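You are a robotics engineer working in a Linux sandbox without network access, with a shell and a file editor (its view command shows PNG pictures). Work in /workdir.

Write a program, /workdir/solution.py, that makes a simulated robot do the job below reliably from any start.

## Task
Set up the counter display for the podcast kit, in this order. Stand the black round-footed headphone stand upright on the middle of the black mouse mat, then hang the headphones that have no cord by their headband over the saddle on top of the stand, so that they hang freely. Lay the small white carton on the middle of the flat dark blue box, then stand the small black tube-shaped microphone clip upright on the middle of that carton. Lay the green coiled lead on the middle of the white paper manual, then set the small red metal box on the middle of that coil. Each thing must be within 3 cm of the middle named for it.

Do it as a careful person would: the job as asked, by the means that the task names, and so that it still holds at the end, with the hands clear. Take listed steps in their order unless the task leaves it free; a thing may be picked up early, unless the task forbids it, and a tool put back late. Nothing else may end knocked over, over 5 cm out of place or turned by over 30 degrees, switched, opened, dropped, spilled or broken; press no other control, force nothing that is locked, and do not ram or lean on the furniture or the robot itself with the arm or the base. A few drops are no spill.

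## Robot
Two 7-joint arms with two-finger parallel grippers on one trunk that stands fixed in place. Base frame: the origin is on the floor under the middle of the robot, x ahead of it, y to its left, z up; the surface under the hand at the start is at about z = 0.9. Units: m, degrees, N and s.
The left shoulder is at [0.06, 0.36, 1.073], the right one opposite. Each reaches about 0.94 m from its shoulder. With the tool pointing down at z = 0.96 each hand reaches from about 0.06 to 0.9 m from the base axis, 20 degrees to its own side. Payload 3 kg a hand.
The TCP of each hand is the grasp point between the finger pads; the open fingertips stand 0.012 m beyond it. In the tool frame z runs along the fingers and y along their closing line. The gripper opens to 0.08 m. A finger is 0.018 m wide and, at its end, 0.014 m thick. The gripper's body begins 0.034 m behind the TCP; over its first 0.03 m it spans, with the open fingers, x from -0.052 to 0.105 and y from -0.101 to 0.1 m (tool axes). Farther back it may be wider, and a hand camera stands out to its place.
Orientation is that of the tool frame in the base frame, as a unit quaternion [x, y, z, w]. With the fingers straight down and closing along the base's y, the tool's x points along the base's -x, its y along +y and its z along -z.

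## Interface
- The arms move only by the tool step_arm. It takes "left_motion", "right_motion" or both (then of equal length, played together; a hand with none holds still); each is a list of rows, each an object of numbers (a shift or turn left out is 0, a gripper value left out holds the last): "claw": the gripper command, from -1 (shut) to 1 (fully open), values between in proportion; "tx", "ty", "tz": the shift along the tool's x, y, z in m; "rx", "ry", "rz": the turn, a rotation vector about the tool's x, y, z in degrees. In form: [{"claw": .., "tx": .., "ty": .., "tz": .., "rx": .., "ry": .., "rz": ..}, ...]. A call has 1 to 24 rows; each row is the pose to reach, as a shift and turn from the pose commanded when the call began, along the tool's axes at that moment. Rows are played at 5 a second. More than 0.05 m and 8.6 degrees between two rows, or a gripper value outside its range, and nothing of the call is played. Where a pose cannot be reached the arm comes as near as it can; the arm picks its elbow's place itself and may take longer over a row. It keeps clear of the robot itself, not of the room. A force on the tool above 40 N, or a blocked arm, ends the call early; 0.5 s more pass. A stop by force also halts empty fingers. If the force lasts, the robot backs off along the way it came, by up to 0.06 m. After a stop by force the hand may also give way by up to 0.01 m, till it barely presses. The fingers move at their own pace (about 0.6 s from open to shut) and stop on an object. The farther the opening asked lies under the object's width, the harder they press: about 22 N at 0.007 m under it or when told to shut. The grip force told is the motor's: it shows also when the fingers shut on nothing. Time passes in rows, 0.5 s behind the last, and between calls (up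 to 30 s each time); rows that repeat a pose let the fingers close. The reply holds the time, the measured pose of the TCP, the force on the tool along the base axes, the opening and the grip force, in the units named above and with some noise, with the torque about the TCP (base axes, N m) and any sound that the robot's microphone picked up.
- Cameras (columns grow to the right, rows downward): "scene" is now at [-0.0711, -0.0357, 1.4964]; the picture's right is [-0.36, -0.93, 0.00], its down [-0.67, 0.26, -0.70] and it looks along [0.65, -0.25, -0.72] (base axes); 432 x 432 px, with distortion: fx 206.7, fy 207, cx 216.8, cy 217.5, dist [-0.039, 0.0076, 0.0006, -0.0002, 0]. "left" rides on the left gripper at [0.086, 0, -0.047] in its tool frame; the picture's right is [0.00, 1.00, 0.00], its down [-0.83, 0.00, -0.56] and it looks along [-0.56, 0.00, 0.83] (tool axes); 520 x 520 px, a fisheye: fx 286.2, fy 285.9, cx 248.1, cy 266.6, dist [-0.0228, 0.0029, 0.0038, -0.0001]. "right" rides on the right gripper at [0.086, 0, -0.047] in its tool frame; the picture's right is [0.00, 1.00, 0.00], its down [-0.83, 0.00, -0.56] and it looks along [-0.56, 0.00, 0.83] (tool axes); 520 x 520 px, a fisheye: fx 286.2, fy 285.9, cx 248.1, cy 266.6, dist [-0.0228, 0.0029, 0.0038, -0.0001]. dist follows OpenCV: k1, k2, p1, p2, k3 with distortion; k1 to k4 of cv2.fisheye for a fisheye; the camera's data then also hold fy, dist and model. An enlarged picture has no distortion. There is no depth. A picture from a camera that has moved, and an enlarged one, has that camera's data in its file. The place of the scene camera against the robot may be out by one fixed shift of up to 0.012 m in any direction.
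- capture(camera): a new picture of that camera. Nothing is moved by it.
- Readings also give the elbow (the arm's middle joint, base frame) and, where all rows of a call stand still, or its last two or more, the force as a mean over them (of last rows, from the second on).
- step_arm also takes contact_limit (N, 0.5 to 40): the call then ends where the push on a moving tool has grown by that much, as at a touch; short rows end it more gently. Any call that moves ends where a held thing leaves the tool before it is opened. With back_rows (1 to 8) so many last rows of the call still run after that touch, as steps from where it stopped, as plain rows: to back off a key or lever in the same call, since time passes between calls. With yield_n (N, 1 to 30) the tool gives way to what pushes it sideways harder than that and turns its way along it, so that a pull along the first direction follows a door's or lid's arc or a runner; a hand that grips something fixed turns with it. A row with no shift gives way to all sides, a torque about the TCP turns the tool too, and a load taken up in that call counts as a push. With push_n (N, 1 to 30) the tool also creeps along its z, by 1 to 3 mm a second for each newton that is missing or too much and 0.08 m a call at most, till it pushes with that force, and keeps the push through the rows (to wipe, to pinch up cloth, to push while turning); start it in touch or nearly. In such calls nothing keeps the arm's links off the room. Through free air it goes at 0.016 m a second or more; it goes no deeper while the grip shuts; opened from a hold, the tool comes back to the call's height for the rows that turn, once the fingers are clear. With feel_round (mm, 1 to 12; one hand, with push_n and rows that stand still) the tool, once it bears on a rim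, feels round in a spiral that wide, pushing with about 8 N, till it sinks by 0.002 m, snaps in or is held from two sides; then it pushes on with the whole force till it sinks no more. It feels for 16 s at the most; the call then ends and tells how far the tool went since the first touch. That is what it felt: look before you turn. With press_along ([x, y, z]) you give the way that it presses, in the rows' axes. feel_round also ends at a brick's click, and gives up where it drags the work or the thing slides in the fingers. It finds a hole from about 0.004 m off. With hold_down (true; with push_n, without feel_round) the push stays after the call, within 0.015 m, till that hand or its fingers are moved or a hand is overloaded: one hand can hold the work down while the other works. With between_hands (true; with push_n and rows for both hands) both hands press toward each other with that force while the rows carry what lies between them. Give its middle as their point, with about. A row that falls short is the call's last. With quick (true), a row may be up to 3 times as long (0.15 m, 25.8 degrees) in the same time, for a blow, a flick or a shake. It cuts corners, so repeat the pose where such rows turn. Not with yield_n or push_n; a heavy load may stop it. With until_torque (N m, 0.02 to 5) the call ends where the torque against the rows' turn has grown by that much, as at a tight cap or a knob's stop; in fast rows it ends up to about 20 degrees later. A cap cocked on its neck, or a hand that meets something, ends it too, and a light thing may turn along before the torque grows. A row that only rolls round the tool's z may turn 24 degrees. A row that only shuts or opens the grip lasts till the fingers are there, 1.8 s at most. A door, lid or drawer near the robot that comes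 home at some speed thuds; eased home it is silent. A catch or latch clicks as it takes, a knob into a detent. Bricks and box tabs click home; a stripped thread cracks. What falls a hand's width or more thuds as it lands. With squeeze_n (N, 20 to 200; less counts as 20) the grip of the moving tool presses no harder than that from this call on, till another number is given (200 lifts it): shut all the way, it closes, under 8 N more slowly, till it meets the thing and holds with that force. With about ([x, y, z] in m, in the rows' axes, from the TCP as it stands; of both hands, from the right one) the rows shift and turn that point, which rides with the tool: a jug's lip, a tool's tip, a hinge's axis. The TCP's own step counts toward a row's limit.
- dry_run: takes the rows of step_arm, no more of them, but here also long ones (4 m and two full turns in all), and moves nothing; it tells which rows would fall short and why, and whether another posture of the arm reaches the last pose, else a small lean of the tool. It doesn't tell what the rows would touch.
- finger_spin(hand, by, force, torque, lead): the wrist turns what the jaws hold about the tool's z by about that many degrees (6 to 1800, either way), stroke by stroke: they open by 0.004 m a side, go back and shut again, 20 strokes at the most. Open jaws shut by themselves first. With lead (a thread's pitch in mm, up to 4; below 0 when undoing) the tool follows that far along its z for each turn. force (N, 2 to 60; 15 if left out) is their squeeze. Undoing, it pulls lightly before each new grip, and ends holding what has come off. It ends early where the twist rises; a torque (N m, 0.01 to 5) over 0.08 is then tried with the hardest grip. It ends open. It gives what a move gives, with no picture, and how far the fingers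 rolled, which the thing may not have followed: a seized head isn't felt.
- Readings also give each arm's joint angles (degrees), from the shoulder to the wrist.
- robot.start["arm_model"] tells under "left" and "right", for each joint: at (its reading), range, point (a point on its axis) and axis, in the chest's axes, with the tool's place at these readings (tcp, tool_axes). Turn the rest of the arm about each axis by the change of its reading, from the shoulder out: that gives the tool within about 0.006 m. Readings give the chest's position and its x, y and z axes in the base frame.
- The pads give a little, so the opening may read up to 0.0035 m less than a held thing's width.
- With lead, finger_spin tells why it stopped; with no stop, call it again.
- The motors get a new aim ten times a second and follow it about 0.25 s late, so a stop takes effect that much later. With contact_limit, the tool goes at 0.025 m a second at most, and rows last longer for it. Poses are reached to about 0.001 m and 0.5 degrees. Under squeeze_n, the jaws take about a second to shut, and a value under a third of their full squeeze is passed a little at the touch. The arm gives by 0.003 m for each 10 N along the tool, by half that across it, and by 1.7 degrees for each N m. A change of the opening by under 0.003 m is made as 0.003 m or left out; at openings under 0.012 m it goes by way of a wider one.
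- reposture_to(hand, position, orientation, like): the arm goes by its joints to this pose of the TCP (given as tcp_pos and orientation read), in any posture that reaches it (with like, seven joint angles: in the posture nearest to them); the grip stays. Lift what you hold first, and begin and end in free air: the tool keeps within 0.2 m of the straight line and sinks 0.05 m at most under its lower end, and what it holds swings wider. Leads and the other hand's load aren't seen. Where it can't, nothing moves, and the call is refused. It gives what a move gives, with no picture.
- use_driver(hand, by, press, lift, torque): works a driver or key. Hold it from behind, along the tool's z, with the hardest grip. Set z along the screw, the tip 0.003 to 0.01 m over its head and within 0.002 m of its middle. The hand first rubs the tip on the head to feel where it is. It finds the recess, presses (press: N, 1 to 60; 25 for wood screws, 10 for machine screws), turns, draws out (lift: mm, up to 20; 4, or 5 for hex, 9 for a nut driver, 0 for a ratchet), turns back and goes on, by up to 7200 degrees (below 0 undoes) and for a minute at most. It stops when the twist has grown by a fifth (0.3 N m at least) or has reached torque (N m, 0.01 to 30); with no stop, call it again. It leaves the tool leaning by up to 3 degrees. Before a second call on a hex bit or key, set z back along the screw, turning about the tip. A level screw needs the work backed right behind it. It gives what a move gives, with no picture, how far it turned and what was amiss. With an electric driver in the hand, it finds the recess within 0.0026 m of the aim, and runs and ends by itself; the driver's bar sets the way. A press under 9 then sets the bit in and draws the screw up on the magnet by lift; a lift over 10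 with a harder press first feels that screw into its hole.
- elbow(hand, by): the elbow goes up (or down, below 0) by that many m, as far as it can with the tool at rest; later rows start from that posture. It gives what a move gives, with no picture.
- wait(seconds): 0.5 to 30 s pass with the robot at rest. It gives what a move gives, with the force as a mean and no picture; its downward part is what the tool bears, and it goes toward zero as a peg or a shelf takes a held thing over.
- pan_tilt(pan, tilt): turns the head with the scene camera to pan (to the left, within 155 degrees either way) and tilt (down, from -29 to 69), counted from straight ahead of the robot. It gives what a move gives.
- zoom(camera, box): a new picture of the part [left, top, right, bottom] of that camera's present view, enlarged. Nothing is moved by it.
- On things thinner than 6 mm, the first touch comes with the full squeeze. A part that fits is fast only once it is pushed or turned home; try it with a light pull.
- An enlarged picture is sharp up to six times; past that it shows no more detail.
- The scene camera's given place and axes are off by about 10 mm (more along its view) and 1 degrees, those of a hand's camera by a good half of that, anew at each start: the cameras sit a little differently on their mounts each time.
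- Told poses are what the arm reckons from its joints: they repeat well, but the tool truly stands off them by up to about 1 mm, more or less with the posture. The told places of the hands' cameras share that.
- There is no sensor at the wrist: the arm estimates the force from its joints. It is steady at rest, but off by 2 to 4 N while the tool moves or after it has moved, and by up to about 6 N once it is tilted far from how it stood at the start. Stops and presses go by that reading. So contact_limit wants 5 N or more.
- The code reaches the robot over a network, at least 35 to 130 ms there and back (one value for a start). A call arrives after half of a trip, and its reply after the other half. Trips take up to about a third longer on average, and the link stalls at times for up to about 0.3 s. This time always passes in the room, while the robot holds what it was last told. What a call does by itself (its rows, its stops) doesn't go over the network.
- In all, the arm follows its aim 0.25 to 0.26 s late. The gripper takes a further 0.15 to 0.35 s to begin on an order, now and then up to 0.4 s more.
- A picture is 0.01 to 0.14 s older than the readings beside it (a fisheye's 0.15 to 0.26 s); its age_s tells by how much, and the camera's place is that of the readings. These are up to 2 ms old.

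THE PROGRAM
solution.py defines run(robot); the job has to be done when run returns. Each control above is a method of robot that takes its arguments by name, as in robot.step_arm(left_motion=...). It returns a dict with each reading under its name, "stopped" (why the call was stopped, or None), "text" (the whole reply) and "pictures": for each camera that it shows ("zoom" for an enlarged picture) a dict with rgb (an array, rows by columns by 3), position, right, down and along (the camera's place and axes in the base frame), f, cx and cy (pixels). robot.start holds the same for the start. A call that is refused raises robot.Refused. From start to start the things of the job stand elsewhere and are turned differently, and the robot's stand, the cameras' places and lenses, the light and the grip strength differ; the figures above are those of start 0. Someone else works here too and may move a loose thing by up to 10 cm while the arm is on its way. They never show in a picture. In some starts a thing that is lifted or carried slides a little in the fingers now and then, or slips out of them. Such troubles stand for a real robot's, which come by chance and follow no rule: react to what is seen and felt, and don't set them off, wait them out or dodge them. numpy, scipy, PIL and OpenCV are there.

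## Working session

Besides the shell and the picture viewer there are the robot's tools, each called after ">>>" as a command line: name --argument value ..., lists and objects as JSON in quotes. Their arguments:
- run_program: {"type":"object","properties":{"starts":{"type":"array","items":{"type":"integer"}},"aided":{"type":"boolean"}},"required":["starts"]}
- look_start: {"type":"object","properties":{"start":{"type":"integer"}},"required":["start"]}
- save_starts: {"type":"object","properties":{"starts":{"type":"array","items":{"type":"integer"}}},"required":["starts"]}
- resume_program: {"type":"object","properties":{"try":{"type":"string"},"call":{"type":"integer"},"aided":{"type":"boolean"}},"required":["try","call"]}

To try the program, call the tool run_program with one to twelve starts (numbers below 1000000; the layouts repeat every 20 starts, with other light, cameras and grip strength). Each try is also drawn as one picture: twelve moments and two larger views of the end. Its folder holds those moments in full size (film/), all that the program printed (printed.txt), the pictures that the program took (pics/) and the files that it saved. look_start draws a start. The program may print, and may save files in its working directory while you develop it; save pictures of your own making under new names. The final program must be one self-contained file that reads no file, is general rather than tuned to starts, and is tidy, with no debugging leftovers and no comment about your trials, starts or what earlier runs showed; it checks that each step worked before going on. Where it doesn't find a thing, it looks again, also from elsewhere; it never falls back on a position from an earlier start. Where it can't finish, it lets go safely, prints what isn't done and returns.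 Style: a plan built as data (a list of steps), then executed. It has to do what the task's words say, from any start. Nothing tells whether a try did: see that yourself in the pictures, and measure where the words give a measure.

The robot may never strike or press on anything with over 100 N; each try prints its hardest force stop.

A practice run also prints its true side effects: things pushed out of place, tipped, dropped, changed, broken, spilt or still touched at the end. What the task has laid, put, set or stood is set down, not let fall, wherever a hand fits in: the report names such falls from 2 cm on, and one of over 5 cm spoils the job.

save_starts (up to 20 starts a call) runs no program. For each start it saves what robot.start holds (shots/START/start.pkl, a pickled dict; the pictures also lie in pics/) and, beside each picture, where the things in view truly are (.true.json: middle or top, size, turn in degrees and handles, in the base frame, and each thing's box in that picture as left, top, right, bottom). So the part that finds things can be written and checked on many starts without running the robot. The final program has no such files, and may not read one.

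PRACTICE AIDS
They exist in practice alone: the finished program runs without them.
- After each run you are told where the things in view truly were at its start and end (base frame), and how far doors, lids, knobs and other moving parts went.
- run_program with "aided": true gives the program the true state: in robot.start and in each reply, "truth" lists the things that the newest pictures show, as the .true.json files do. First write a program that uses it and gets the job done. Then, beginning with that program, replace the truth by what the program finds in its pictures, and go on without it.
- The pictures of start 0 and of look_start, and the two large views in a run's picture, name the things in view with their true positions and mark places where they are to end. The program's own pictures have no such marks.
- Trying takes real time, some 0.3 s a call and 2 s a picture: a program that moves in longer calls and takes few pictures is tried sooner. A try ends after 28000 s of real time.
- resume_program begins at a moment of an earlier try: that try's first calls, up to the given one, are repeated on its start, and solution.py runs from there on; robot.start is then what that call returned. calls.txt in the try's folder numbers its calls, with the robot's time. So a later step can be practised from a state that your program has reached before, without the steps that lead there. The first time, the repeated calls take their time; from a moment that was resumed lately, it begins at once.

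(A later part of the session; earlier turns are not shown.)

>>> run_program --starts '[1050,1051,1052,1053,1054,1055,1056,1057,1058,1059]'

```text
start 1050: the program ran to its end; ended at 248 s after 130 calls; force stops 0; side effects: none; picture: runs/055_start1050/film.png
truly, at the start (base frame, m): headphone stand middle [0.393, 0.185, 1.011], turned -169.0 degrees; mouse mat middle [0.423, -0.04, 0.901], turned 97.0 degrees; spare headphones middle [0.413, -0.382, 1.004], turned 8.0 degrees; headphone stand saddle top [0.393, 0.185, 1.121], turned -169.0 degrees; microphone carton middle [0.778, 0.163, 0.93], turned 0.0 degrees; adapter box middle [0.708, -0.142, 0.925], turned -99.0 degrees; microphone clip middle [0.431, 0.419, 0.935], turned 42.0 degrees; coiled lead middle [0.731, -0.689, 0.915], turned 32.0 degrees; manual middle [0.45, -0.755, 0.907], turned 67.0 degrees; direct box middle [0.621, -0.354, 0.912], turned -117.0 degrees
truly, at the end (base frame, m): headphone stand middle [0.423, -0.041, 1.014], turned 37.0 degrees; mouse mat middle [0.423, -0.04, 0.901], turned 97.0 degrees; spare headphones middle [0.423, -0.041, 1.032], turned 34.0 degrees; headphone stand saddle top [0.423, -0.041, 1.124], turned 37.0 degrees; microphone carton middle [0.708, -0.142, 0.98], turned -129.0 degrees; adapter box middle [0.708, -0.142, 0.925], turned -99.0 degrees; microphone clip middle [0.709, -0.142, 1.045], turned 31.0 degrees; coiled lead middle [0.448, -0.754, 0.927], turned 38.0 degrees; manual middle [0.45, -0.755, 0.907], turned 68.0 degrees; direct box middle [0.454, -0.766, 0.953], turned -121.0 degrees; boom forearm middle [0.199, 0.595, 1.275], turned to -0.0 degrees (shut -40.0, open 60.0); rear case latch middle [0.22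, -0.826, 1.174], turned to -0.0 degrees (shut 0.0, open 80.0)
truly, parts that move: rear case latch turns from 0 (shut) to 80 (open) degrees: -0 at the start, -0 to -0 on the way, -0 at the end; boom forearm turns from -40 (shut) to 60 (open) degrees: -0 at the start, -0 to -0 on the way, -0 at the end; channel four level knob turns from 0 (shut) to 270 (open) degrees: 110 at the start, 110 to 110 on the way, 110 at the end; channel four bass knob turns from 0 (shut) to 270 (open) degrees: 70 at the start, 70 to 70 on the way, 70 at the end; channel three level knob turns from 0 (shut) to 270 (open) degrees: 160 at the start, 160 to 160 on the way, 160 at the end; channel four treble knob turns from 0 (shut) to 270 (open) degrees: 135 at the start, 135 to 135 on the way, 135 at the end; channel three bass knob turns from 0 (shut) to 270 (open) degrees: 110 at the start, 110 to 110 on the way, 110 at the end; channel two level knob turns from 0 (shut) to 270 (open) degrees: 135 at the start, 135 to 135 on the way, 135 at the end
done: stand the headphone stand on the mouse mat
done: hang the headphones over the stand's saddle
done: lay the carton on the blue box
done: stand the microphone clip on the carton
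done: lay the coiled lead on the manual
done: set the red box on the coil

start 1051: the program ran to its end; ended at 248 s after 140 calls; force stops 0; side effects: none; picture: runs/055_start1051/film.png
truly, at the start (base frame, m): headphone stand middle [0.501, 0.269, 1.011], turned 85.0 degrees; mouse mat middle [0.443, 0.021, 0.901], turned -179.0 degrees; spare headphones middle [0.426, -0.184, 1.004], turned -176.0 degrees; headphone stand saddle top [0.501, 0.269, 1.121], turned 85.0 degrees; microphone carton middle [0.71, 0.169, 0.93], turned 0.0 degrees; adapter box middle [0.779, -0.126, 0.925], turned 50.0 degrees; microphone clip middle [0.34, 0.226, 0.935], turned 65.0 degrees; coiled lead middle [0.708, -0.484, 0.915], turned -86.0 degrees; manual middle [0.493, -0.6, 0.907], turned 61.0 degrees; direct box middle [0.781, -0.361, 0.912], turned 154.0 degrees
truly, at the end (base frame, m): headphone stand middle [0.445, 0.023, 1.014], turned 1.0 degrees; mouse mat middle [0.443, 0.021, 0.901], turned -179.0 degrees; spare headphones middle [0.445, 0.022, 1.031], turned -177.0 degrees; headphone stand saddle top [0.445, 0.023, 1.124], turned 1.0 degrees; microphone carton middle [0.78, -0.127, 0.98], turned 50.0 degrees; adapter box middle [0.779, -0.126, 0.925], turned 50.0 degrees; microphone clip middle [0.779, -0.127, 1.045], turned 66.0 degrees; coiled lead middle [0.496, -0.599, 0.926], turned -89.0 degrees; manual middle [0.493, -0.6, 0.907], turned 61.0 degrees; direct box middle [0.513, -0.599, 0.952], turned 116.0 degrees; rear case latch middle [0.171, -0.726, 1.174], turned to -0.0 degrees (shut 0.0, open 80.0)
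truly, parts that move: rear case latch turns from 0 (shut) to 80 (open) degrees: -0 at the start, -0 to -0 on the way, -0 at the end; channel four level knob turns from 0 (shut) to 270 (open) degrees: 110 at the start, 110 to 110 on the way, 110 at the end; channel four bass knob turns from 0 (shut) to 270 (open) degrees: 70 at the start, 70 to 70 on the way, 70 at the end; channel three level knob turns from 0 (shut) to 270 (open) degrees: 160 at the start, 160 to 160 on the way, 160 at the end; channel four treble knob turns from 0 (shut) to 270 (open) degrees: 135 at the start, 135 to 135 on the way, 135 at the end; channel three bass knob turns from 0 (shut) to 270 (open) degrees: 110 at the start, 110 to 110 on the way, 110 at the end; channel three treble knob turns from 0 (shut) to 270 (open) degrees: 70 at the start, 70 to 70 on the way, 70 at the end; channel four input slides from 0 (shut) to 0 (open) mm: -0 at the start, -0 to -0 on the way, -0 at the end
done: stand the headphone stand on the mouse mat
done: hang the headphones over the stand's saddle
done: lay the carton on the blue box
done: stand the microphone clip on the carton
done: lay the coiled lead on the manual
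done: set the red box on the coil

start 1052: the program ran to its end; ended at 271 s after 142 calls; force stops 0; side effects: none; picture: runs/055_start1052/film.png
truly, at the start (base frame, m): headphone stand middle [0.421, 0.19, 1.011], turned 138.0 degrees; mouse mat middle [0.473, -0.021, 0.901], turned -97.0 degrees; spare headphones middle [0.397, -0.299, 1.004], turned 92.0 degrees; headphone stand saddle top [0.421, 0.19, 1.121], turned 138.0 degrees; microphone carton middle [0.733, 0.074, 0.93], turned 0.0 degrees; adapter box middle [0.786, -0.164, 0.925], turned -38.0 degrees; microphone clip middle [0.461, 0.576, 0.935], turned 25.0 degrees; coiled lead middle [0.744, -0.658, 0.915], turned 123.0 degrees; manual middle [0.494, -0.621, 0.907], turned 21.0 degrees; direct box middle [0.708, -0.421, 0.912], turned -135.0 degrees
truly, at the end (base frame, m): headphone stand middle [0.473, -0.021, 1.014], turned 23.0 degrees; mouse mat middle [0.473, -0.021, 0.901], turned -97.0 degrees; spare headphones middle [0.473, -0.022, 1.032], turned 23.0 degrees; headphone stand saddle top [0.473, -0.021, 1.124], turned 23.0 degrees; microphone carton middle [0.787, -0.162, 0.98], turned -38.0 degrees; adapter box middle [0.786, -0.164, 0.925], turned -38.0 degrees; microphone clip middle [0.789, -0.16, 1.045], turned 37.0 degrees; coiled lead middle [0.493, -0.624, 0.926], turned 111.0 degrees; manual middle [0.495, -0.622, 0.907], turned 21.0 degrees; direct box middle [0.505, -0.618, 0.953], turned -94.0 degrees; rear case latch middle [0.17, -0.726, 1.174], turned to -0.0 degrees (shut 0.0, open 80.0)
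truly, parts that move: rear case latch turns from 0 (shut) to 80 (open) degrees: -0 at the start, -0 to -0 on the way, -0 at the end; channel four level knob turns from 0 (shut) to 270 (open) degrees: 110 at the start, 110 to 110 on the way, 110 at the end; channel four bass knob turns from 0 (shut) to 270 (open) degrees: 70 at the start, 70 to 70 on the way, 70 at the end; channel three level knob turns from 0 (shut) to 270 (open) degrees: 160 at the start, 160 to 160 on the way, 160 at the end; channel four treble knob turns from 0 (shut) to 270 (open) degrees: 135 at the start, 135 to 135 on the way, 135 at the end; channel three bass knob turns from 0 (shut) to 270 (open) degrees: 110 at the start, 110 to 110 on the way, 110 at the end; channel two level knob turns from 0 (shut) to 270 (open) degrees: 135 at the start, 135 to 135 on the way, 135 at the end; channel two bass knob turns from 0 (shut) to 270 (open) degrees: 160 at the start, 160 to 160 on the way, 160 at the end
done: stand the headphone stand on the mouse mat
done: hang the headphones over the stand's saddle
done: lay the carton on the blue box
done: stand the microphone clip on the carton
done: lay the coiled lead on the manual
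done: set the red box on the coil

start 1053: the program ran to its end; ended at 261 s after 136 calls; force stops 0; side effects: none; picture: runs/055_start1053/film.png
truly, at the start (base frame, m): headphone stand middle [0.446, 0.269, 1.011], turned 105.0 degrees; mouse mat middle [0.4, 0.054, 0.901], turned -90.0 degrees; spare headphones middle [0.336, -0.128, 1.004], turned -155.0 degrees; headphone stand saddle top [0.446, 0.269, 1.121], turned 105.0 degrees; microphone carton middle [0.622, 0.243, 0.93], turned 0.0 degrees; adapter box middle [0.656, -0.061, 0.925], turned 91.0 degrees; microphone clip middle [0.468, 0.392, 0.935], turned -117.0 degrees; coiled lead middle [0.717, -0.539, 0.915], turned 11.0 degrees; manual middle [0.363, -0.646, 0.907], turned 44.0 degrees; direct box middle [0.609, -0.214, 0.912], turned -103.0 degrees
truly, at the end (base frame, m): headphone stand middle [0.401, 0.056, 1.014], turned 0.0 degrees; mouse mat middle [0.4, 0.054, 0.901], turned -90.0 degrees; spare headphones middle [0.401, 0.054, 1.032], turned -179.0 degrees; headphone stand saddle top [0.401, 0.056, 1.124], turned 0.0 degrees; microphone carton middle [0.657, -0.061, 0.98], turned 92.0 degrees; adapter box middle [0.656, -0.061, 0.925], turned 91.0 degrees; microphone clip middle [0.657, -0.062, 1.045], turned -102.0 degrees; coiled lead middle [0.364, -0.646, 0.926], turned -15.0 degrees; manual middle [0.363, -0.647, 0.907], turned 44.0 degrees; direct box middle [0.368, -0.634, 0.954], turned -40.0 degrees; rear case latch middle [0.121, -0.726, 1.174], turned to -0.0 degrees (shut 0.0, open 80.0)
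truly, parts that move: rear case latch turns from 0 (shut) to 80 (open) degrees: -0 at the start, -0 to -0 on the way, -0 at the end; channel four level knob turns from 0 (shut) to 270 (open) degrees: 110 at the start, 110 to 110 on the way, 110 at the end; channel four bass knob turns from 0 (shut) to 270 (open) degrees: 70 at the start, 70 to 70 on the way, 70 at the end; channel four treble knob turns from 0 (shut) to 270 (open) degrees: 135 at the start, 135 to 135 on the way, 135 at the end; channel three level knob turns from 0 (shut) to 270 (open) degrees: 160 at the start, 160 to 160 on the way, 160 at the end; channel three bass knob turns from 0 (shut) to 270 (open) degrees: 110 at the start, 110 to 110 on the way, 110 at the end; channel three treble knob turns from 0 (shut) to 270 (open) degrees: 70 at the start, 70 to 70 on the way, 70 at the end; channel four input slides from 0 (shut) to 0 (open) mm: -0 at the start, -0 to -0 on the way, -0 at the end
stand the microphone clip on the carton: clip not where it was
done: stand the headphone stand on the mouse mat
done: hang the headphones over the stand's saddle
done: lay the carton on the blue box
done: stand the microphone clip on the carton
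done: lay the coiled lead on the manual
done: set the red box on the coil

start 1054: the program ran to its end; ended at 243 s after 140 calls; force stops 0; side effects: none; picture: runs/055_start1054/film.png
truly, at the start (base frame, m): headphone stand middle [0.383, 0.141, 1.011], turned -38.0 degrees; mouse mat middle [0.422, -0.116, 0.901], turned 146.0 degrees; spare headphones middle [0.452, -0.369, 1.004], turned -42.0 degrees; headphone stand saddle top [0.383, 0.141, 1.121], turned -38.0 degrees; microphone carton middle [0.769, 0.061, 0.93], turned 0.0 degrees; adapter box middle [0.77, -0.194, 0.925], turned -133.0 degrees; microphone clip middle [0.556, 0.129, 0.935], turned 80.0 degrees; coiled lead middle [0.7, -0.645, 0.915], turned 104.0 degrees; manual middle [0.492, -0.664, 0.907], turned -103.0 degrees; direct box middle [0.652, -0.439, 0.912], turned 46.0 degrees
truly, at the end (base frame, m): headphone stand middle [0.424, -0.119, 1.014], turned -4.0 degrees; mouse mat middle [0.422, -0.116, 0.901], turned 146.0 degrees; spare headphones middle [0.423, -0.12, 1.032], turned -4.0 degrees; headphone stand saddle top [0.424, -0.12, 1.124], turned -4.0 degrees; microphone carton middle [0.77, -0.194, 0.98], turned 47.0 degrees; adapter box middle [0.77, -0.194, 0.925], turned -133.0 degrees; microphone clip middle [0.769, -0.195, 1.045], turned 90.0 degrees; coiled lead middle [0.492, -0.665, 0.926], turned 107.0 degrees; manual middle [0.492, -0.665, 0.907], turned -103.0 degrees; direct box middle [0.507, -0.662, 0.952], turned 83.0 degrees; boom forearm middle [0.149, 0.595, 1.275], turned to -0.0 degrees (shut -40.0, open 60.0)
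truly, parts that move: rear case latch turns from 0 (shut) to 80 (open) degrees: -0 at the start, -0 to -0 on the way, -0 at the end; boom forearm turns from -40 (shut) to 60 (open) degrees: -0 at the start, -0 to -0 on the way, -0 at the end; channel four level knob turns from 0 (shut) to 270 (open) degrees: 110 at the start, 110 to 110 on the way, 110 at the end; channel four bass knob turns from 0 (shut) to 270 (open) degrees: 70 at the start, 70 to 70 on the way, 70 at the end; channel three level knob turns from 0 (shut) to 270 (open) degrees: 160 at the start, 160 to 160 on the way, 160 at the end; channel four treble knob turns from 0 (shut) to 270 (open) degrees: 135 at the start, 135 to 135 on the way, 135 at the end; channel three bass knob turns from 0 (shut) to 270 (open) degrees: 110 at the start, 110 to 110 on the way, 110 at the end; channel two level knob turns from 0 (shut) to 270 (open) degrees: 135 at the start, 135 to 135 on the way, 135 at the end
done: stand the headphone stand on the mouse mat
done: hang the headphones over the stand's saddle
done: lay the carton on the blue box
done: stand the microphone clip on the carton
done: lay the coiled lead on the manual
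done: set the red box on the coil

start 1055: the program ran to its end; ended at 214 s after 120 calls; force stops 0; side effects: none; picture: runs/055_start1055/film.png
truly, at the start (base frame, m): headphone stand middle [0.551, 0.32, 1.011], turned -57.0 degrees; mouse mat middle [0.421, 0.055, 0.901], turned -98.0 degrees; spare headphones middle [0.409, -0.219, 1.004], turned 1.0 degrees; headphone stand saddle top [0.551, 0.32, 1.121], turned -57.0 degrees; microphone carton middle [0.717, 0.13, 0.93], turned 0.0 degrees; adapter box middle [0.747, -0.14, 0.925], turned 158.0 degrees; microphone clip middle [0.339, 0.472, 0.935], turned 158.0 degrees; coiled lead middle [0.606, -0.649, 0.915], turned -4.0 degrees; manual middle [0.511, -0.454, 0.904], turned -91.0 degrees; direct box middle [0.777, -0.343, 0.912], turned 92.0 degrees
truly, at the end (base frame, m): headphone stand middle [0.421, 0.055, 1.014], turned 22.0 degrees; mouse mat middle [0.421, 0.055, 0.901], turned -98.0 degrees; spare headphones middle [0.421, 0.055, 1.032], turned 22.0 degrees; headphone stand saddle top [0.421, 0.055, 1.124], turned 22.0 degrees; microphone carton middle [0.749, -0.136, 0.98], turned -22.0 degrees; adapter box middle [0.747, -0.14, 0.925], turned 158.0 degrees; microphone clip middle [0.746, -0.134, 1.045], turned -104.0 degrees; coiled lead middle [0.512, -0.452, 0.923], turned -1.0 degrees; manual middle [0.511, -0.454, 0.904], turned -91.0 degrees; direct box middle [0.513, -0.463, 0.95], turned 153.0 degrees; rear case latch middle [0.17, -0.726, 1.174], turned to -0.0 degrees (shut 0.0, open 80.0)
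truly, parts that move: rear case latch turns from 0 (shut) to 80 (open) degrees: -0 at the start, -0 to -0 on the way, -0 at the end; channel four level knob turns from 0 (shut) to 270 (open) degrees: 110 at the start, 110 to 110 on the way, 110 at the end; channel four bass knob turns from 0 (shut) to 270 (open) degrees: 70 at the start, 70 to 70 on the way, 70 at the end; channel four treble knob turns from 0 (shut) to 270 (open) degrees: 135 at the start, 135 to 135 on the way, 135 at the end; channel three level knob turns from 0 (shut) to 270 (open) degrees: 160 at the start, 160 to 160 on the way, 160 at the end; channel three bass knob turns from 0 (shut) to 270 (open) degrees: 110 at the start, 110 to 110 on the way, 110 at the end; channel three treble knob turns from 0 (shut) to 270 (open) degrees: 70 at the start, 70 to 70 on the way, 70 at the end; channel four input slides from 0 (shut) to 0 (open) mm: -0 at the start, -0 to -0 on the way, -0 at the end
done: stand the headphone stand on the mouse mat
done: hang the headphones over the stand's saddle
done: lay the carton on the blue box
done: stand the microphone clip on the carton
done: lay the coiled lead on the manual
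done: set the red box on the coil

start 1056: the program ran to its end; ended at 236 s after 130 calls; force stops 0; side effects: none; picture: runs/055_start1056/film.png
truly, at the start (base frame, m): headphone stand middle [0.386, 0.076, 1.011], turned -119.0 degrees; mouse mat middle [0.378, -0.147, 0.901], turned -101.0 degrees; spare headphones middle [0.477, -0.381, 1.004], turned -55.0 degrees; headphone stand saddle top [0.386, 0.076, 1.121], turned -119.0 degrees; microphone carton middle [0.621, -0.07, 0.93], turned 0.0 degrees; adapter box middle [0.765, -0.248, 0.925], turned -178.0 degrees; microphone clip middle [0.634, 0.238, 0.935], turned 149.0 degrees; coiled lead middle [0.794, -0.442, 0.915], turned -80.0 degrees; manual middle [0.511, -0.62, 0.904], turned -113.0 degrees; direct box middle [0.614, -0.44, 0.912], turned -93.0 degrees
truly, at the end (base frame, m): headphone stand middle [0.375, -0.148, 1.014], turned 19.0 degrees; mouse mat middle [0.378, -0.147, 0.901], turned -101.0 degrees; spare headphones middle [0.376, -0.15, 1.032], turned 20.0 degrees; headphone stand saddle top [0.375, -0.148, 1.124], turned 19.0 degrees; microphone carton middle [0.764, -0.249, 0.98], turned 2.0 degrees; adapter box middle [0.765, -0.248, 0.925], turned -178.0 degrees; microphone clip middle [0.762, -0.25, 1.045], turned 139.0 degrees; coiled lead middle [0.507, -0.621, 0.923], turned -83.0 degrees; manual middle [0.511, -0.62, 0.904], turned -113.0 degrees; direct box middle [0.52, -0.619, 0.95], turned -105.0 degrees; rear case latch middle [0.17, -0.726, 1.174], turned to -0.0 degrees (shut 0.0, open 80.0)
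truly, parts that move: rear case latch turns from 0 (shut) to 80 (open) degrees: -0 at the start, -0 to -0 on the way, -0 at the end; channel four level knob turns from 0 (shut) to 270 (open) degrees: 110 at the start, 110 to 110 on the way, 110 at the end; channel four bass knob turns from 0 (shut) to 270 (open) degrees: 70 at the start, 70 to 70 on the way, 70 at the end; channel three level knob turns from 0 (shut) to 270 (open) degrees: 160 at the start, 160 to 160 on the way, 160 at the end; channel four treble knob turns from 0 (shut) to 270 (open) degrees: 135 at the start, 135 to 135 on the way, 135 at the end; channel three bass knob turns from 0 (shut) to 270 (open) degrees: 110 at the start, 110 to 110 on the way, 110 at the end; channel two level knob turns from 0 (shut) to 270 (open) degrees: 135 at the start, 135 to 135 on the way, 135 at the end; channel four input slides from 0 (shut) to 0 (open) mm: -0 at the start, -0 to -0 on the way, -0 at the end
done: stand the headphone stand on the mouse mat
done: hang the headphones over the stand's saddle
done: lay the carton on the blue box
done: stand the microphone clip on the carton
done: lay the coiled lead on the manual
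done: set the red box on the coil

start 1057: the program ran to its end; ended at 261 s after 153 calls; force stops 0; side effects: none; picture: runs/055_start1057/film.png
truly, at the start (base frame, m): headphone stand middle [0.389, 0.263, 1.011], turned 61.0 degrees; mouse mat middle [0.476, -0.017, 0.901], turned 124.0 degrees; spare headphones middle [0.473, -0.302, 1.004], turned -126.0 degrees; headphone stand saddle top [0.39, 0.263, 1.121], turned 61.0 degrees; microphone carton middle [0.642, 0.029, 0.93], turned 0.0 degrees; adapter box middle [0.821, 0.053, 0.925], turned 53.0 degrees; microphone clip middle [0.587, 0.353, 0.935], turned 139.0 degrees; coiled lead middle [0.748, -0.629, 0.915], turned -47.0 degrees; manual middle [0.47, -0.523, 0.908], turned 135.0 degrees; direct box middle [0.688, -0.28, 0.912], turned -6.0 degrees
truly, at the end (base frame, m): headphone stand middle [0.477, -0.018, 1.014], turned 94.0 degrees; mouse mat middle [0.476, -0.017, 0.901], turned 124.0 degrees; spare headphones middle [0.478, -0.018, 1.032], turned -86.0 degrees; headphone stand saddle top [0.477, -0.018, 1.124], turned 94.0 degrees; microphone carton middle [0.822, 0.052, 0.98], turned -97.0 degrees; adapter box middle [0.821, 0.053, 0.925], turned 53.0 degrees; microphone clip middle [0.822, 0.053, 1.045], turned 84.0 degrees; coiled lead middle [0.47, -0.52, 0.927], turned -46.0 degrees; manual middle [0.47, -0.523, 0.908], turned 134.0 degrees; direct box middle [0.481, -0.51, 0.953], turned -21.0 degrees; boom forearm middle [0.199, 0.645, 1.275], turned to -0.0 degrees (shut -40.0, open 60.0); rear case latch middle [0.221, -0.776, 1.174], turned to -0.0 degrees (shut 0.0, open 80.0)
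truly, parts that move: rear case latch turns from 0 (shut) to 80 (open) degrees: -0 at the start, -0 to -0 on the way, -0 at the end; front case latch turns from 0 (shut) to 80 (open) degrees: -0 at the start, -0 to -0 on the way, -0 at the end; boom forearm turns from -40 (shut) to 60 (open) degrees: -0 at the start, -0 to -0 on the way, -0 at the end; channel four level knob turns from 0 (shut) to 270 (open) degrees: 110 at the start, 110 to 110 on the way, 110 at the end; channel three level knob turns from 0 (shut) to 270 (open) degrees: 160 at the start, 160 to 160 on the way, 160 at the end; channel four bass knob turns from 0 (shut) to 270 (open) degrees: 70 at the start, 70 to 70 on the way, 70 at the end; channel three bass knob turns from 0 (shut) to 270 (open) degrees: 110 at the start, 110 to 110 on the way, 110 at the end; channel four treble knob turns from 0 (shut) to 270 (open) degrees: 135 at the start, 135 to 135 on the way, 135 at the end
stand the headphone stand on the mouse mat: stand not where it was
done: stand the headphone stand on the mouse mat
done: hang the headphones over the stand's saddle
done: lay the carton on the blue box
done: stand the microphone clip on the carton
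done: lay the coiled lead on the manual
done: set the red box on the coil

start 1058: the program ran to its end; ended at 239 s after 123 calls; force stops 0; side effects: none; picture: runs/055_start1058/film.png
truly, at the start (base frame, m): headphone stand middle [0.55, 0.05, 1.011], turned -87.0 degrees; mouse mat middle [0.412, -0.146, 0.901], turned 178.0 degrees; spare headphones middle [0.343, -0.363, 1.004], turned -38.0 degrees; headphone stand saddle top [0.55, 0.05, 1.121], turned -87.0 degrees; microphone carton middle [0.796, -0.087, 0.93], turned 0.0 degrees; adapter box middle [0.656, -0.224, 0.925], turned -14.0 degrees; microphone clip middle [0.466, 0.237, 0.935], turned 48.0 degrees; coiled lead middle [0.75, -0.499, 0.915], turned 69.0 degrees; manual middle [0.476, -0.65, 0.907], turned -172.0 degrees; direct box middle [0.598, -0.461, 0.912], turned 5.0 degrees; rear case latch middle [0.171, -0.726, 1.174], turned to -0.0 degrees (shut 0.0, open 80.0)
truly, at the end (base frame, m): headphone stand middle [0.413, -0.147, 1.014], turned -2.0 degrees; mouse mat middle [0.412, -0.146, 0.901], turned 178.0 degrees; spare headphones middle [0.413, -0.146, 1.032], turned -1.0 degrees; headphone stand saddle top [0.413, -0.147, 1.124], turned -2.0 degrees; microphone carton middle [0.656, -0.223, 0.98], turned -14.0 degrees; adapter box middle [0.656, -0.224, 0.925], turned -14.0 degrees; microphone clip middle [0.657, -0.222, 1.045], turned 57.0 degrees; coiled lead middle [0.474, -0.651, 0.926], turned 68.0 degrees; manual middle [0.476, -0.65, 0.907], turned -172.0 degrees; direct box middle [0.487, -0.657, 0.953], turned 42.0 degrees; rear case latch middle [0.171, -0.726, 1.174], turned to -0.0 degrees (shut 0.0, open 80.0)
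truly, parts that move: rear case latch turns from 0 (shut) to 80 (open) degrees: -0 at the start, -0 to -0 on the way, -0 at the end; channel four level knob turns from 0 (shut) to 270 (open) degrees: 110 at the start, 110 to 110 on the way, 110 at the end; channel four bass knob turns from 0 (shut) to 270 (open) degrees: 70 at the start, 70 to 70 on the way, 70 at the end; channel four treble knob turns from 0 (shut) to 270 (open) degrees: 135 at the start, 135 to 135 on the way, 135 at the end; channel three level knob turns from 0 (shut) to 270 (open) degrees: 160 at the start, 160 to 160 on the way, 160 at the end; channel three bass knob turns from 0 (shut) to 270 (open) degrees: 110 at the start, 110 to 110 on the way, 110 at the end; channel four input slides from 0 (shut) to 0 (open) mm: -0 at the start, -0 to -0 on the way, -0 at the end; case lid turns from 0 (shut) to 88 (open) degrees: 0 at the start, 0 to 0 on the way, 0 at the end
done: stand the headphone stand on the mouse mat
done: hang the headphones over the stand's saddle
done: lay the carton on the blue box
done: stand the microphone clip on the carton
done: lay the coiled lead on the manual
done: set the red box on the coil

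start 1059: the program ran to its end; ended at 245 s after 133 calls; force stops 0; side effects: none; picture: runs/055_start1059/film.png
truly, at the start (base frame, m): headphone stand middle [0.369, 0.011, 1.011], turned -15.0 degrees; mouse mat middle [0.402, -0.261, 0.901], turned -98.0 degrees; spare headphones middle [0.362, -0.507, 1.004], turned 99.0 degrees; headphone stand saddle top [0.369, 0.011, 1.121], turned -15.0 degrees; microphone carton middle [0.724, -0.073, 0.93], turned 0.0 degrees; adapter box middle [0.724, -0.296, 0.925], turned 166.0 degrees; microphone clip middle [0.308, 0.203, 0.935], turned -140.0 degrees; coiled lead middle [0.711, -0.785, 0.915], turned 11.0 degrees; manual middle [0.454, -0.857, 0.907], turned 79.0 degrees; direct box middle [0.678, -0.54, 0.912], turned 15.0 degrees
truly, at the end (base frame, m): headphone stand middle [0.403, -0.261, 1.014], turned -8.0 degrees; mouse mat middle [0.402, -0.261, 0.901], turned -98.0 degrees; spare headphones middle [0.403, -0.261, 1.032], turned 171.0 degrees; headphone stand saddle top [0.403, -0.261, 1.124], turned -8.0 degrees; microphone carton middle [0.724, -0.298, 0.98], turned -14.0 degrees; adapter box middle [0.724, -0.296, 0.925], turned 166.0 degrees; microphone clip middle [0.724, -0.299, 1.045], turned -146.0 degrees; coiled lead middle [0.454, -0.858, 0.926], turned 19.0 degrees; manual middle [0.454, -0.857, 0.907], turned 79.0 degrees; direct box middle [0.459, -0.873, 0.953], turned -7.0 degrees; boom forearm middle [0.149, 0.495, 1.275], turned to -0.0 degrees (shut -40.0, open 60.0)
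truly, parts that move: boom forearm turns from -40 (shut) to 60 (open) degrees: -0 at the start, -0 to -0 on the way, -0 at the end; channel four level knob turns from 0 (shut) to 270 (open) degrees: 110 at the start, 110 to 110 on the way, 110 at the end; channel four bass knob turns from 0 (shut) to 270 (open) degrees: 70 at the start, 70 to 70 on the way, 70 at the end; channel three level knob turns from 0 (shut) to 270 (open) degrees: 160 at the start, 160 to 160 on the way, 160 at the end; channel four treble knob turns from 0 (shut) to 270 (open) degrees: 135 at the start, 135 to 135 on the way, 135 at the end; channel three bass knob turns from 0 (shut) to 270 (open) degrees: 110 at the start, 110 to 110 on the way, 110 at the end; channel four input slides from 0 (shut) to 0 (open) mm: -0 at the start, -0 to -0 on the way, -0 at the end; channel three input slides from 0 (shut) to 0 (open) mm: -0 at the start, -0 to -0 on the way, -0 at the end
stand the headphone stand on the mouse mat: stand not where it was
done: stand the headphone stand on the mouse mat
done: hang the headphones over the stand's saddle
done: lay the carton on the blue box
done: stand the microphone clip on the carton
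done: lay the coiled lead on the manual
done: set the red box on the coil
```

```bash
cd /workdir; cat > dev/ends.py <<'E'
import sys,glob,cv2,json,numpy as np
ims=[]
for d in sorted(glob.glob('/workdir/runs/%s_start*'%sys.argv[1])):
    f=sorted(glob.glob(d+'/pics/*_right.png'))[-1]
    im=cv2.imread(f); im=cv2.resize(im[20:460,40:480],(380,380),interpolation=cv2.INTER_AREA)
    cv2.putText(im,d[-4:],(4,18),0,0.6,(0,255,255),2); ims.append(im)
while len(ims)%4: ims.append(ims[0]*0)
cv2.imwrite('/workdir/view/a.png',np.vstack([np.hstack(ims[i:i+4]) for i in range(0,len(ims),4)]))
E
python dev/ends.py 055; cmp solution.py dev/final_v6.py && cmp solution.py runs/055_start1059/solution.py && echo same; sed -n 1,40p solution.py; grep -n -i "trial\|start [0-9]\|earlier\|debug\|practice\|todo\|run [0-9]" solution.py
```

```text
same
"""Sets up the counter display for the podcast kit.

The job is the list PLAN at the end of this file. Every thing is known by a simple solid model and
a colour; its pose is found by fitting the model's outline to pictures. Every transfer is planned
against these models, looked at from close by, made by touch, and checked before the next one.
Units are metres and degrees; a pose is a 4 x 4 matrix in the robot's base frame.
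"""
import contextlib
import functools
import itertools
from dataclasses import dataclass, field, replace

import cv2
import numpy as np
from scipy.spatial.distance import cdist
from scipy.spatial.transform import Rotation

# ------------------------------------------------------------------------------------------------
# Geometry
# ------------------------------------------------------------------------------------------------


def shift(x=0.0, y=0.0, z=0.0):
    pose = np.eye(4)
    pose[:3, 3] = x, y, z
    return pose


def turn(axis, degrees):
    i, j = {"x": (1, 2), "y": (2, 0), "z": (0, 1)}[axis]
    cos, sin = np.cos(np.radians(degrees)), np.sin(np.radians(degrees))
    pose = np.eye(4)
    pose[[i, i, j, j], [i, j, i, j]] = cos, -sin, sin, cos
    return pose


def moved(pose, by):
    """The pose shifted along the base axes."""
    result = pose.copy()
    result[..., :3, 3] += by
1264:        """The best posture at one of the targets, the earlier ones preferred; None if there is none."""
```

View /workdir/view/a.png

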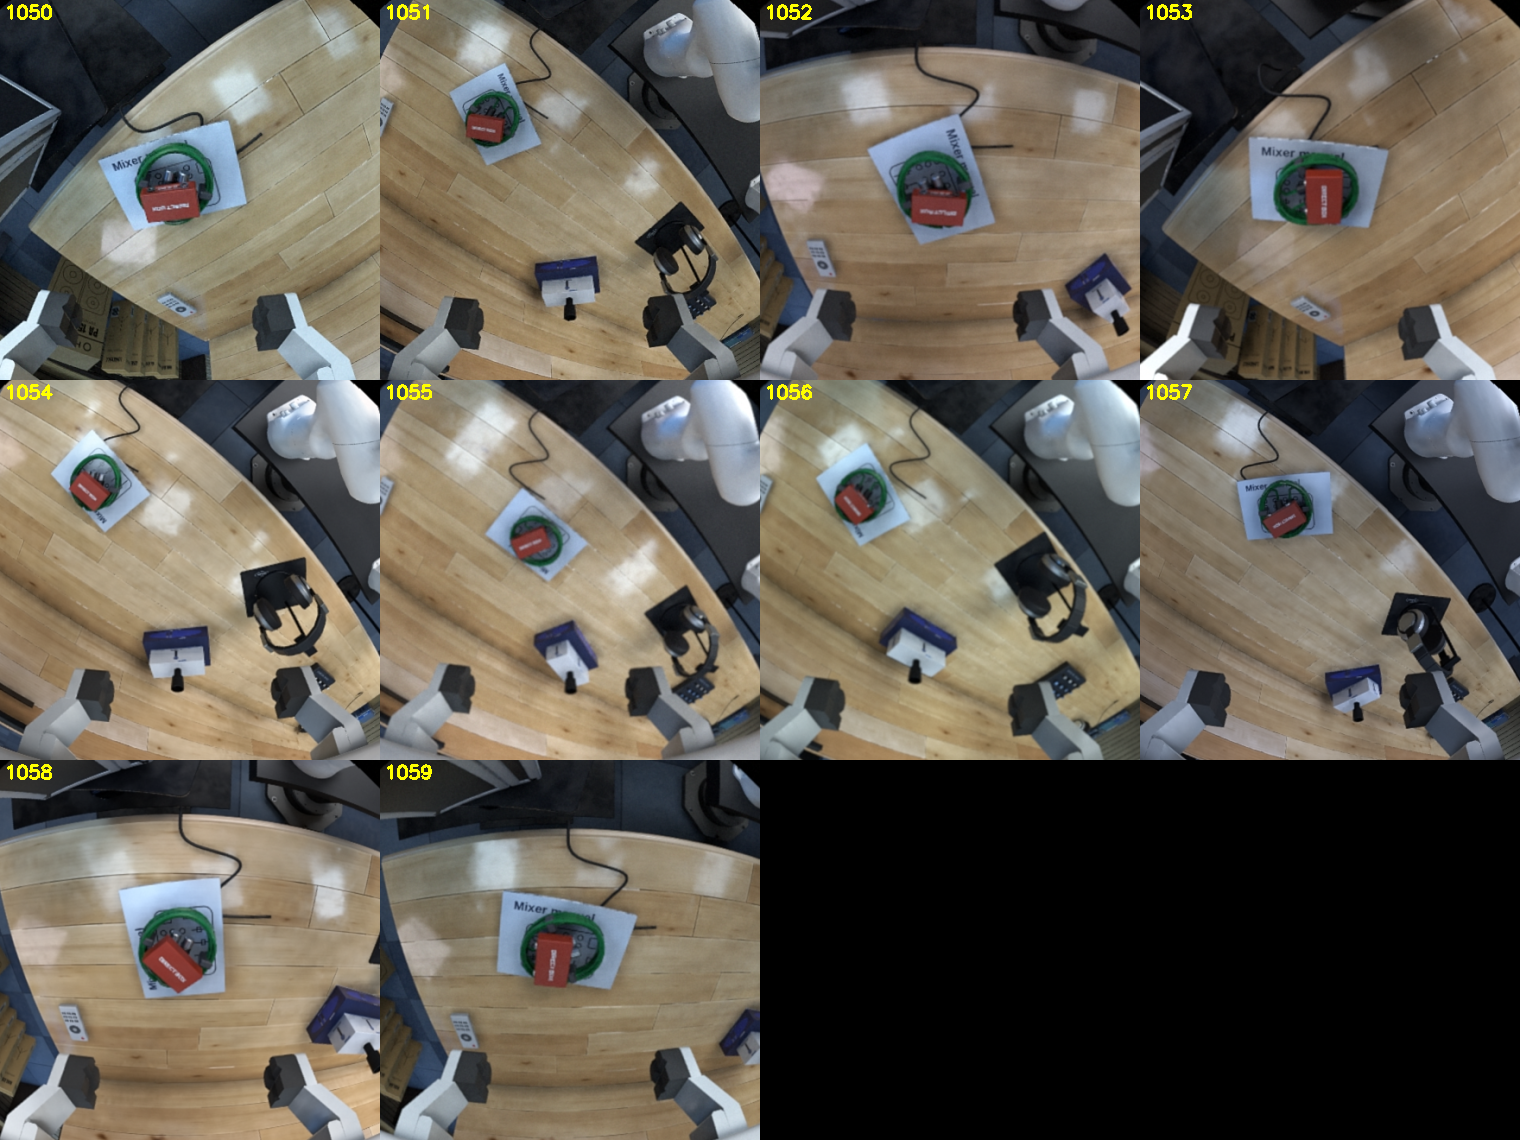

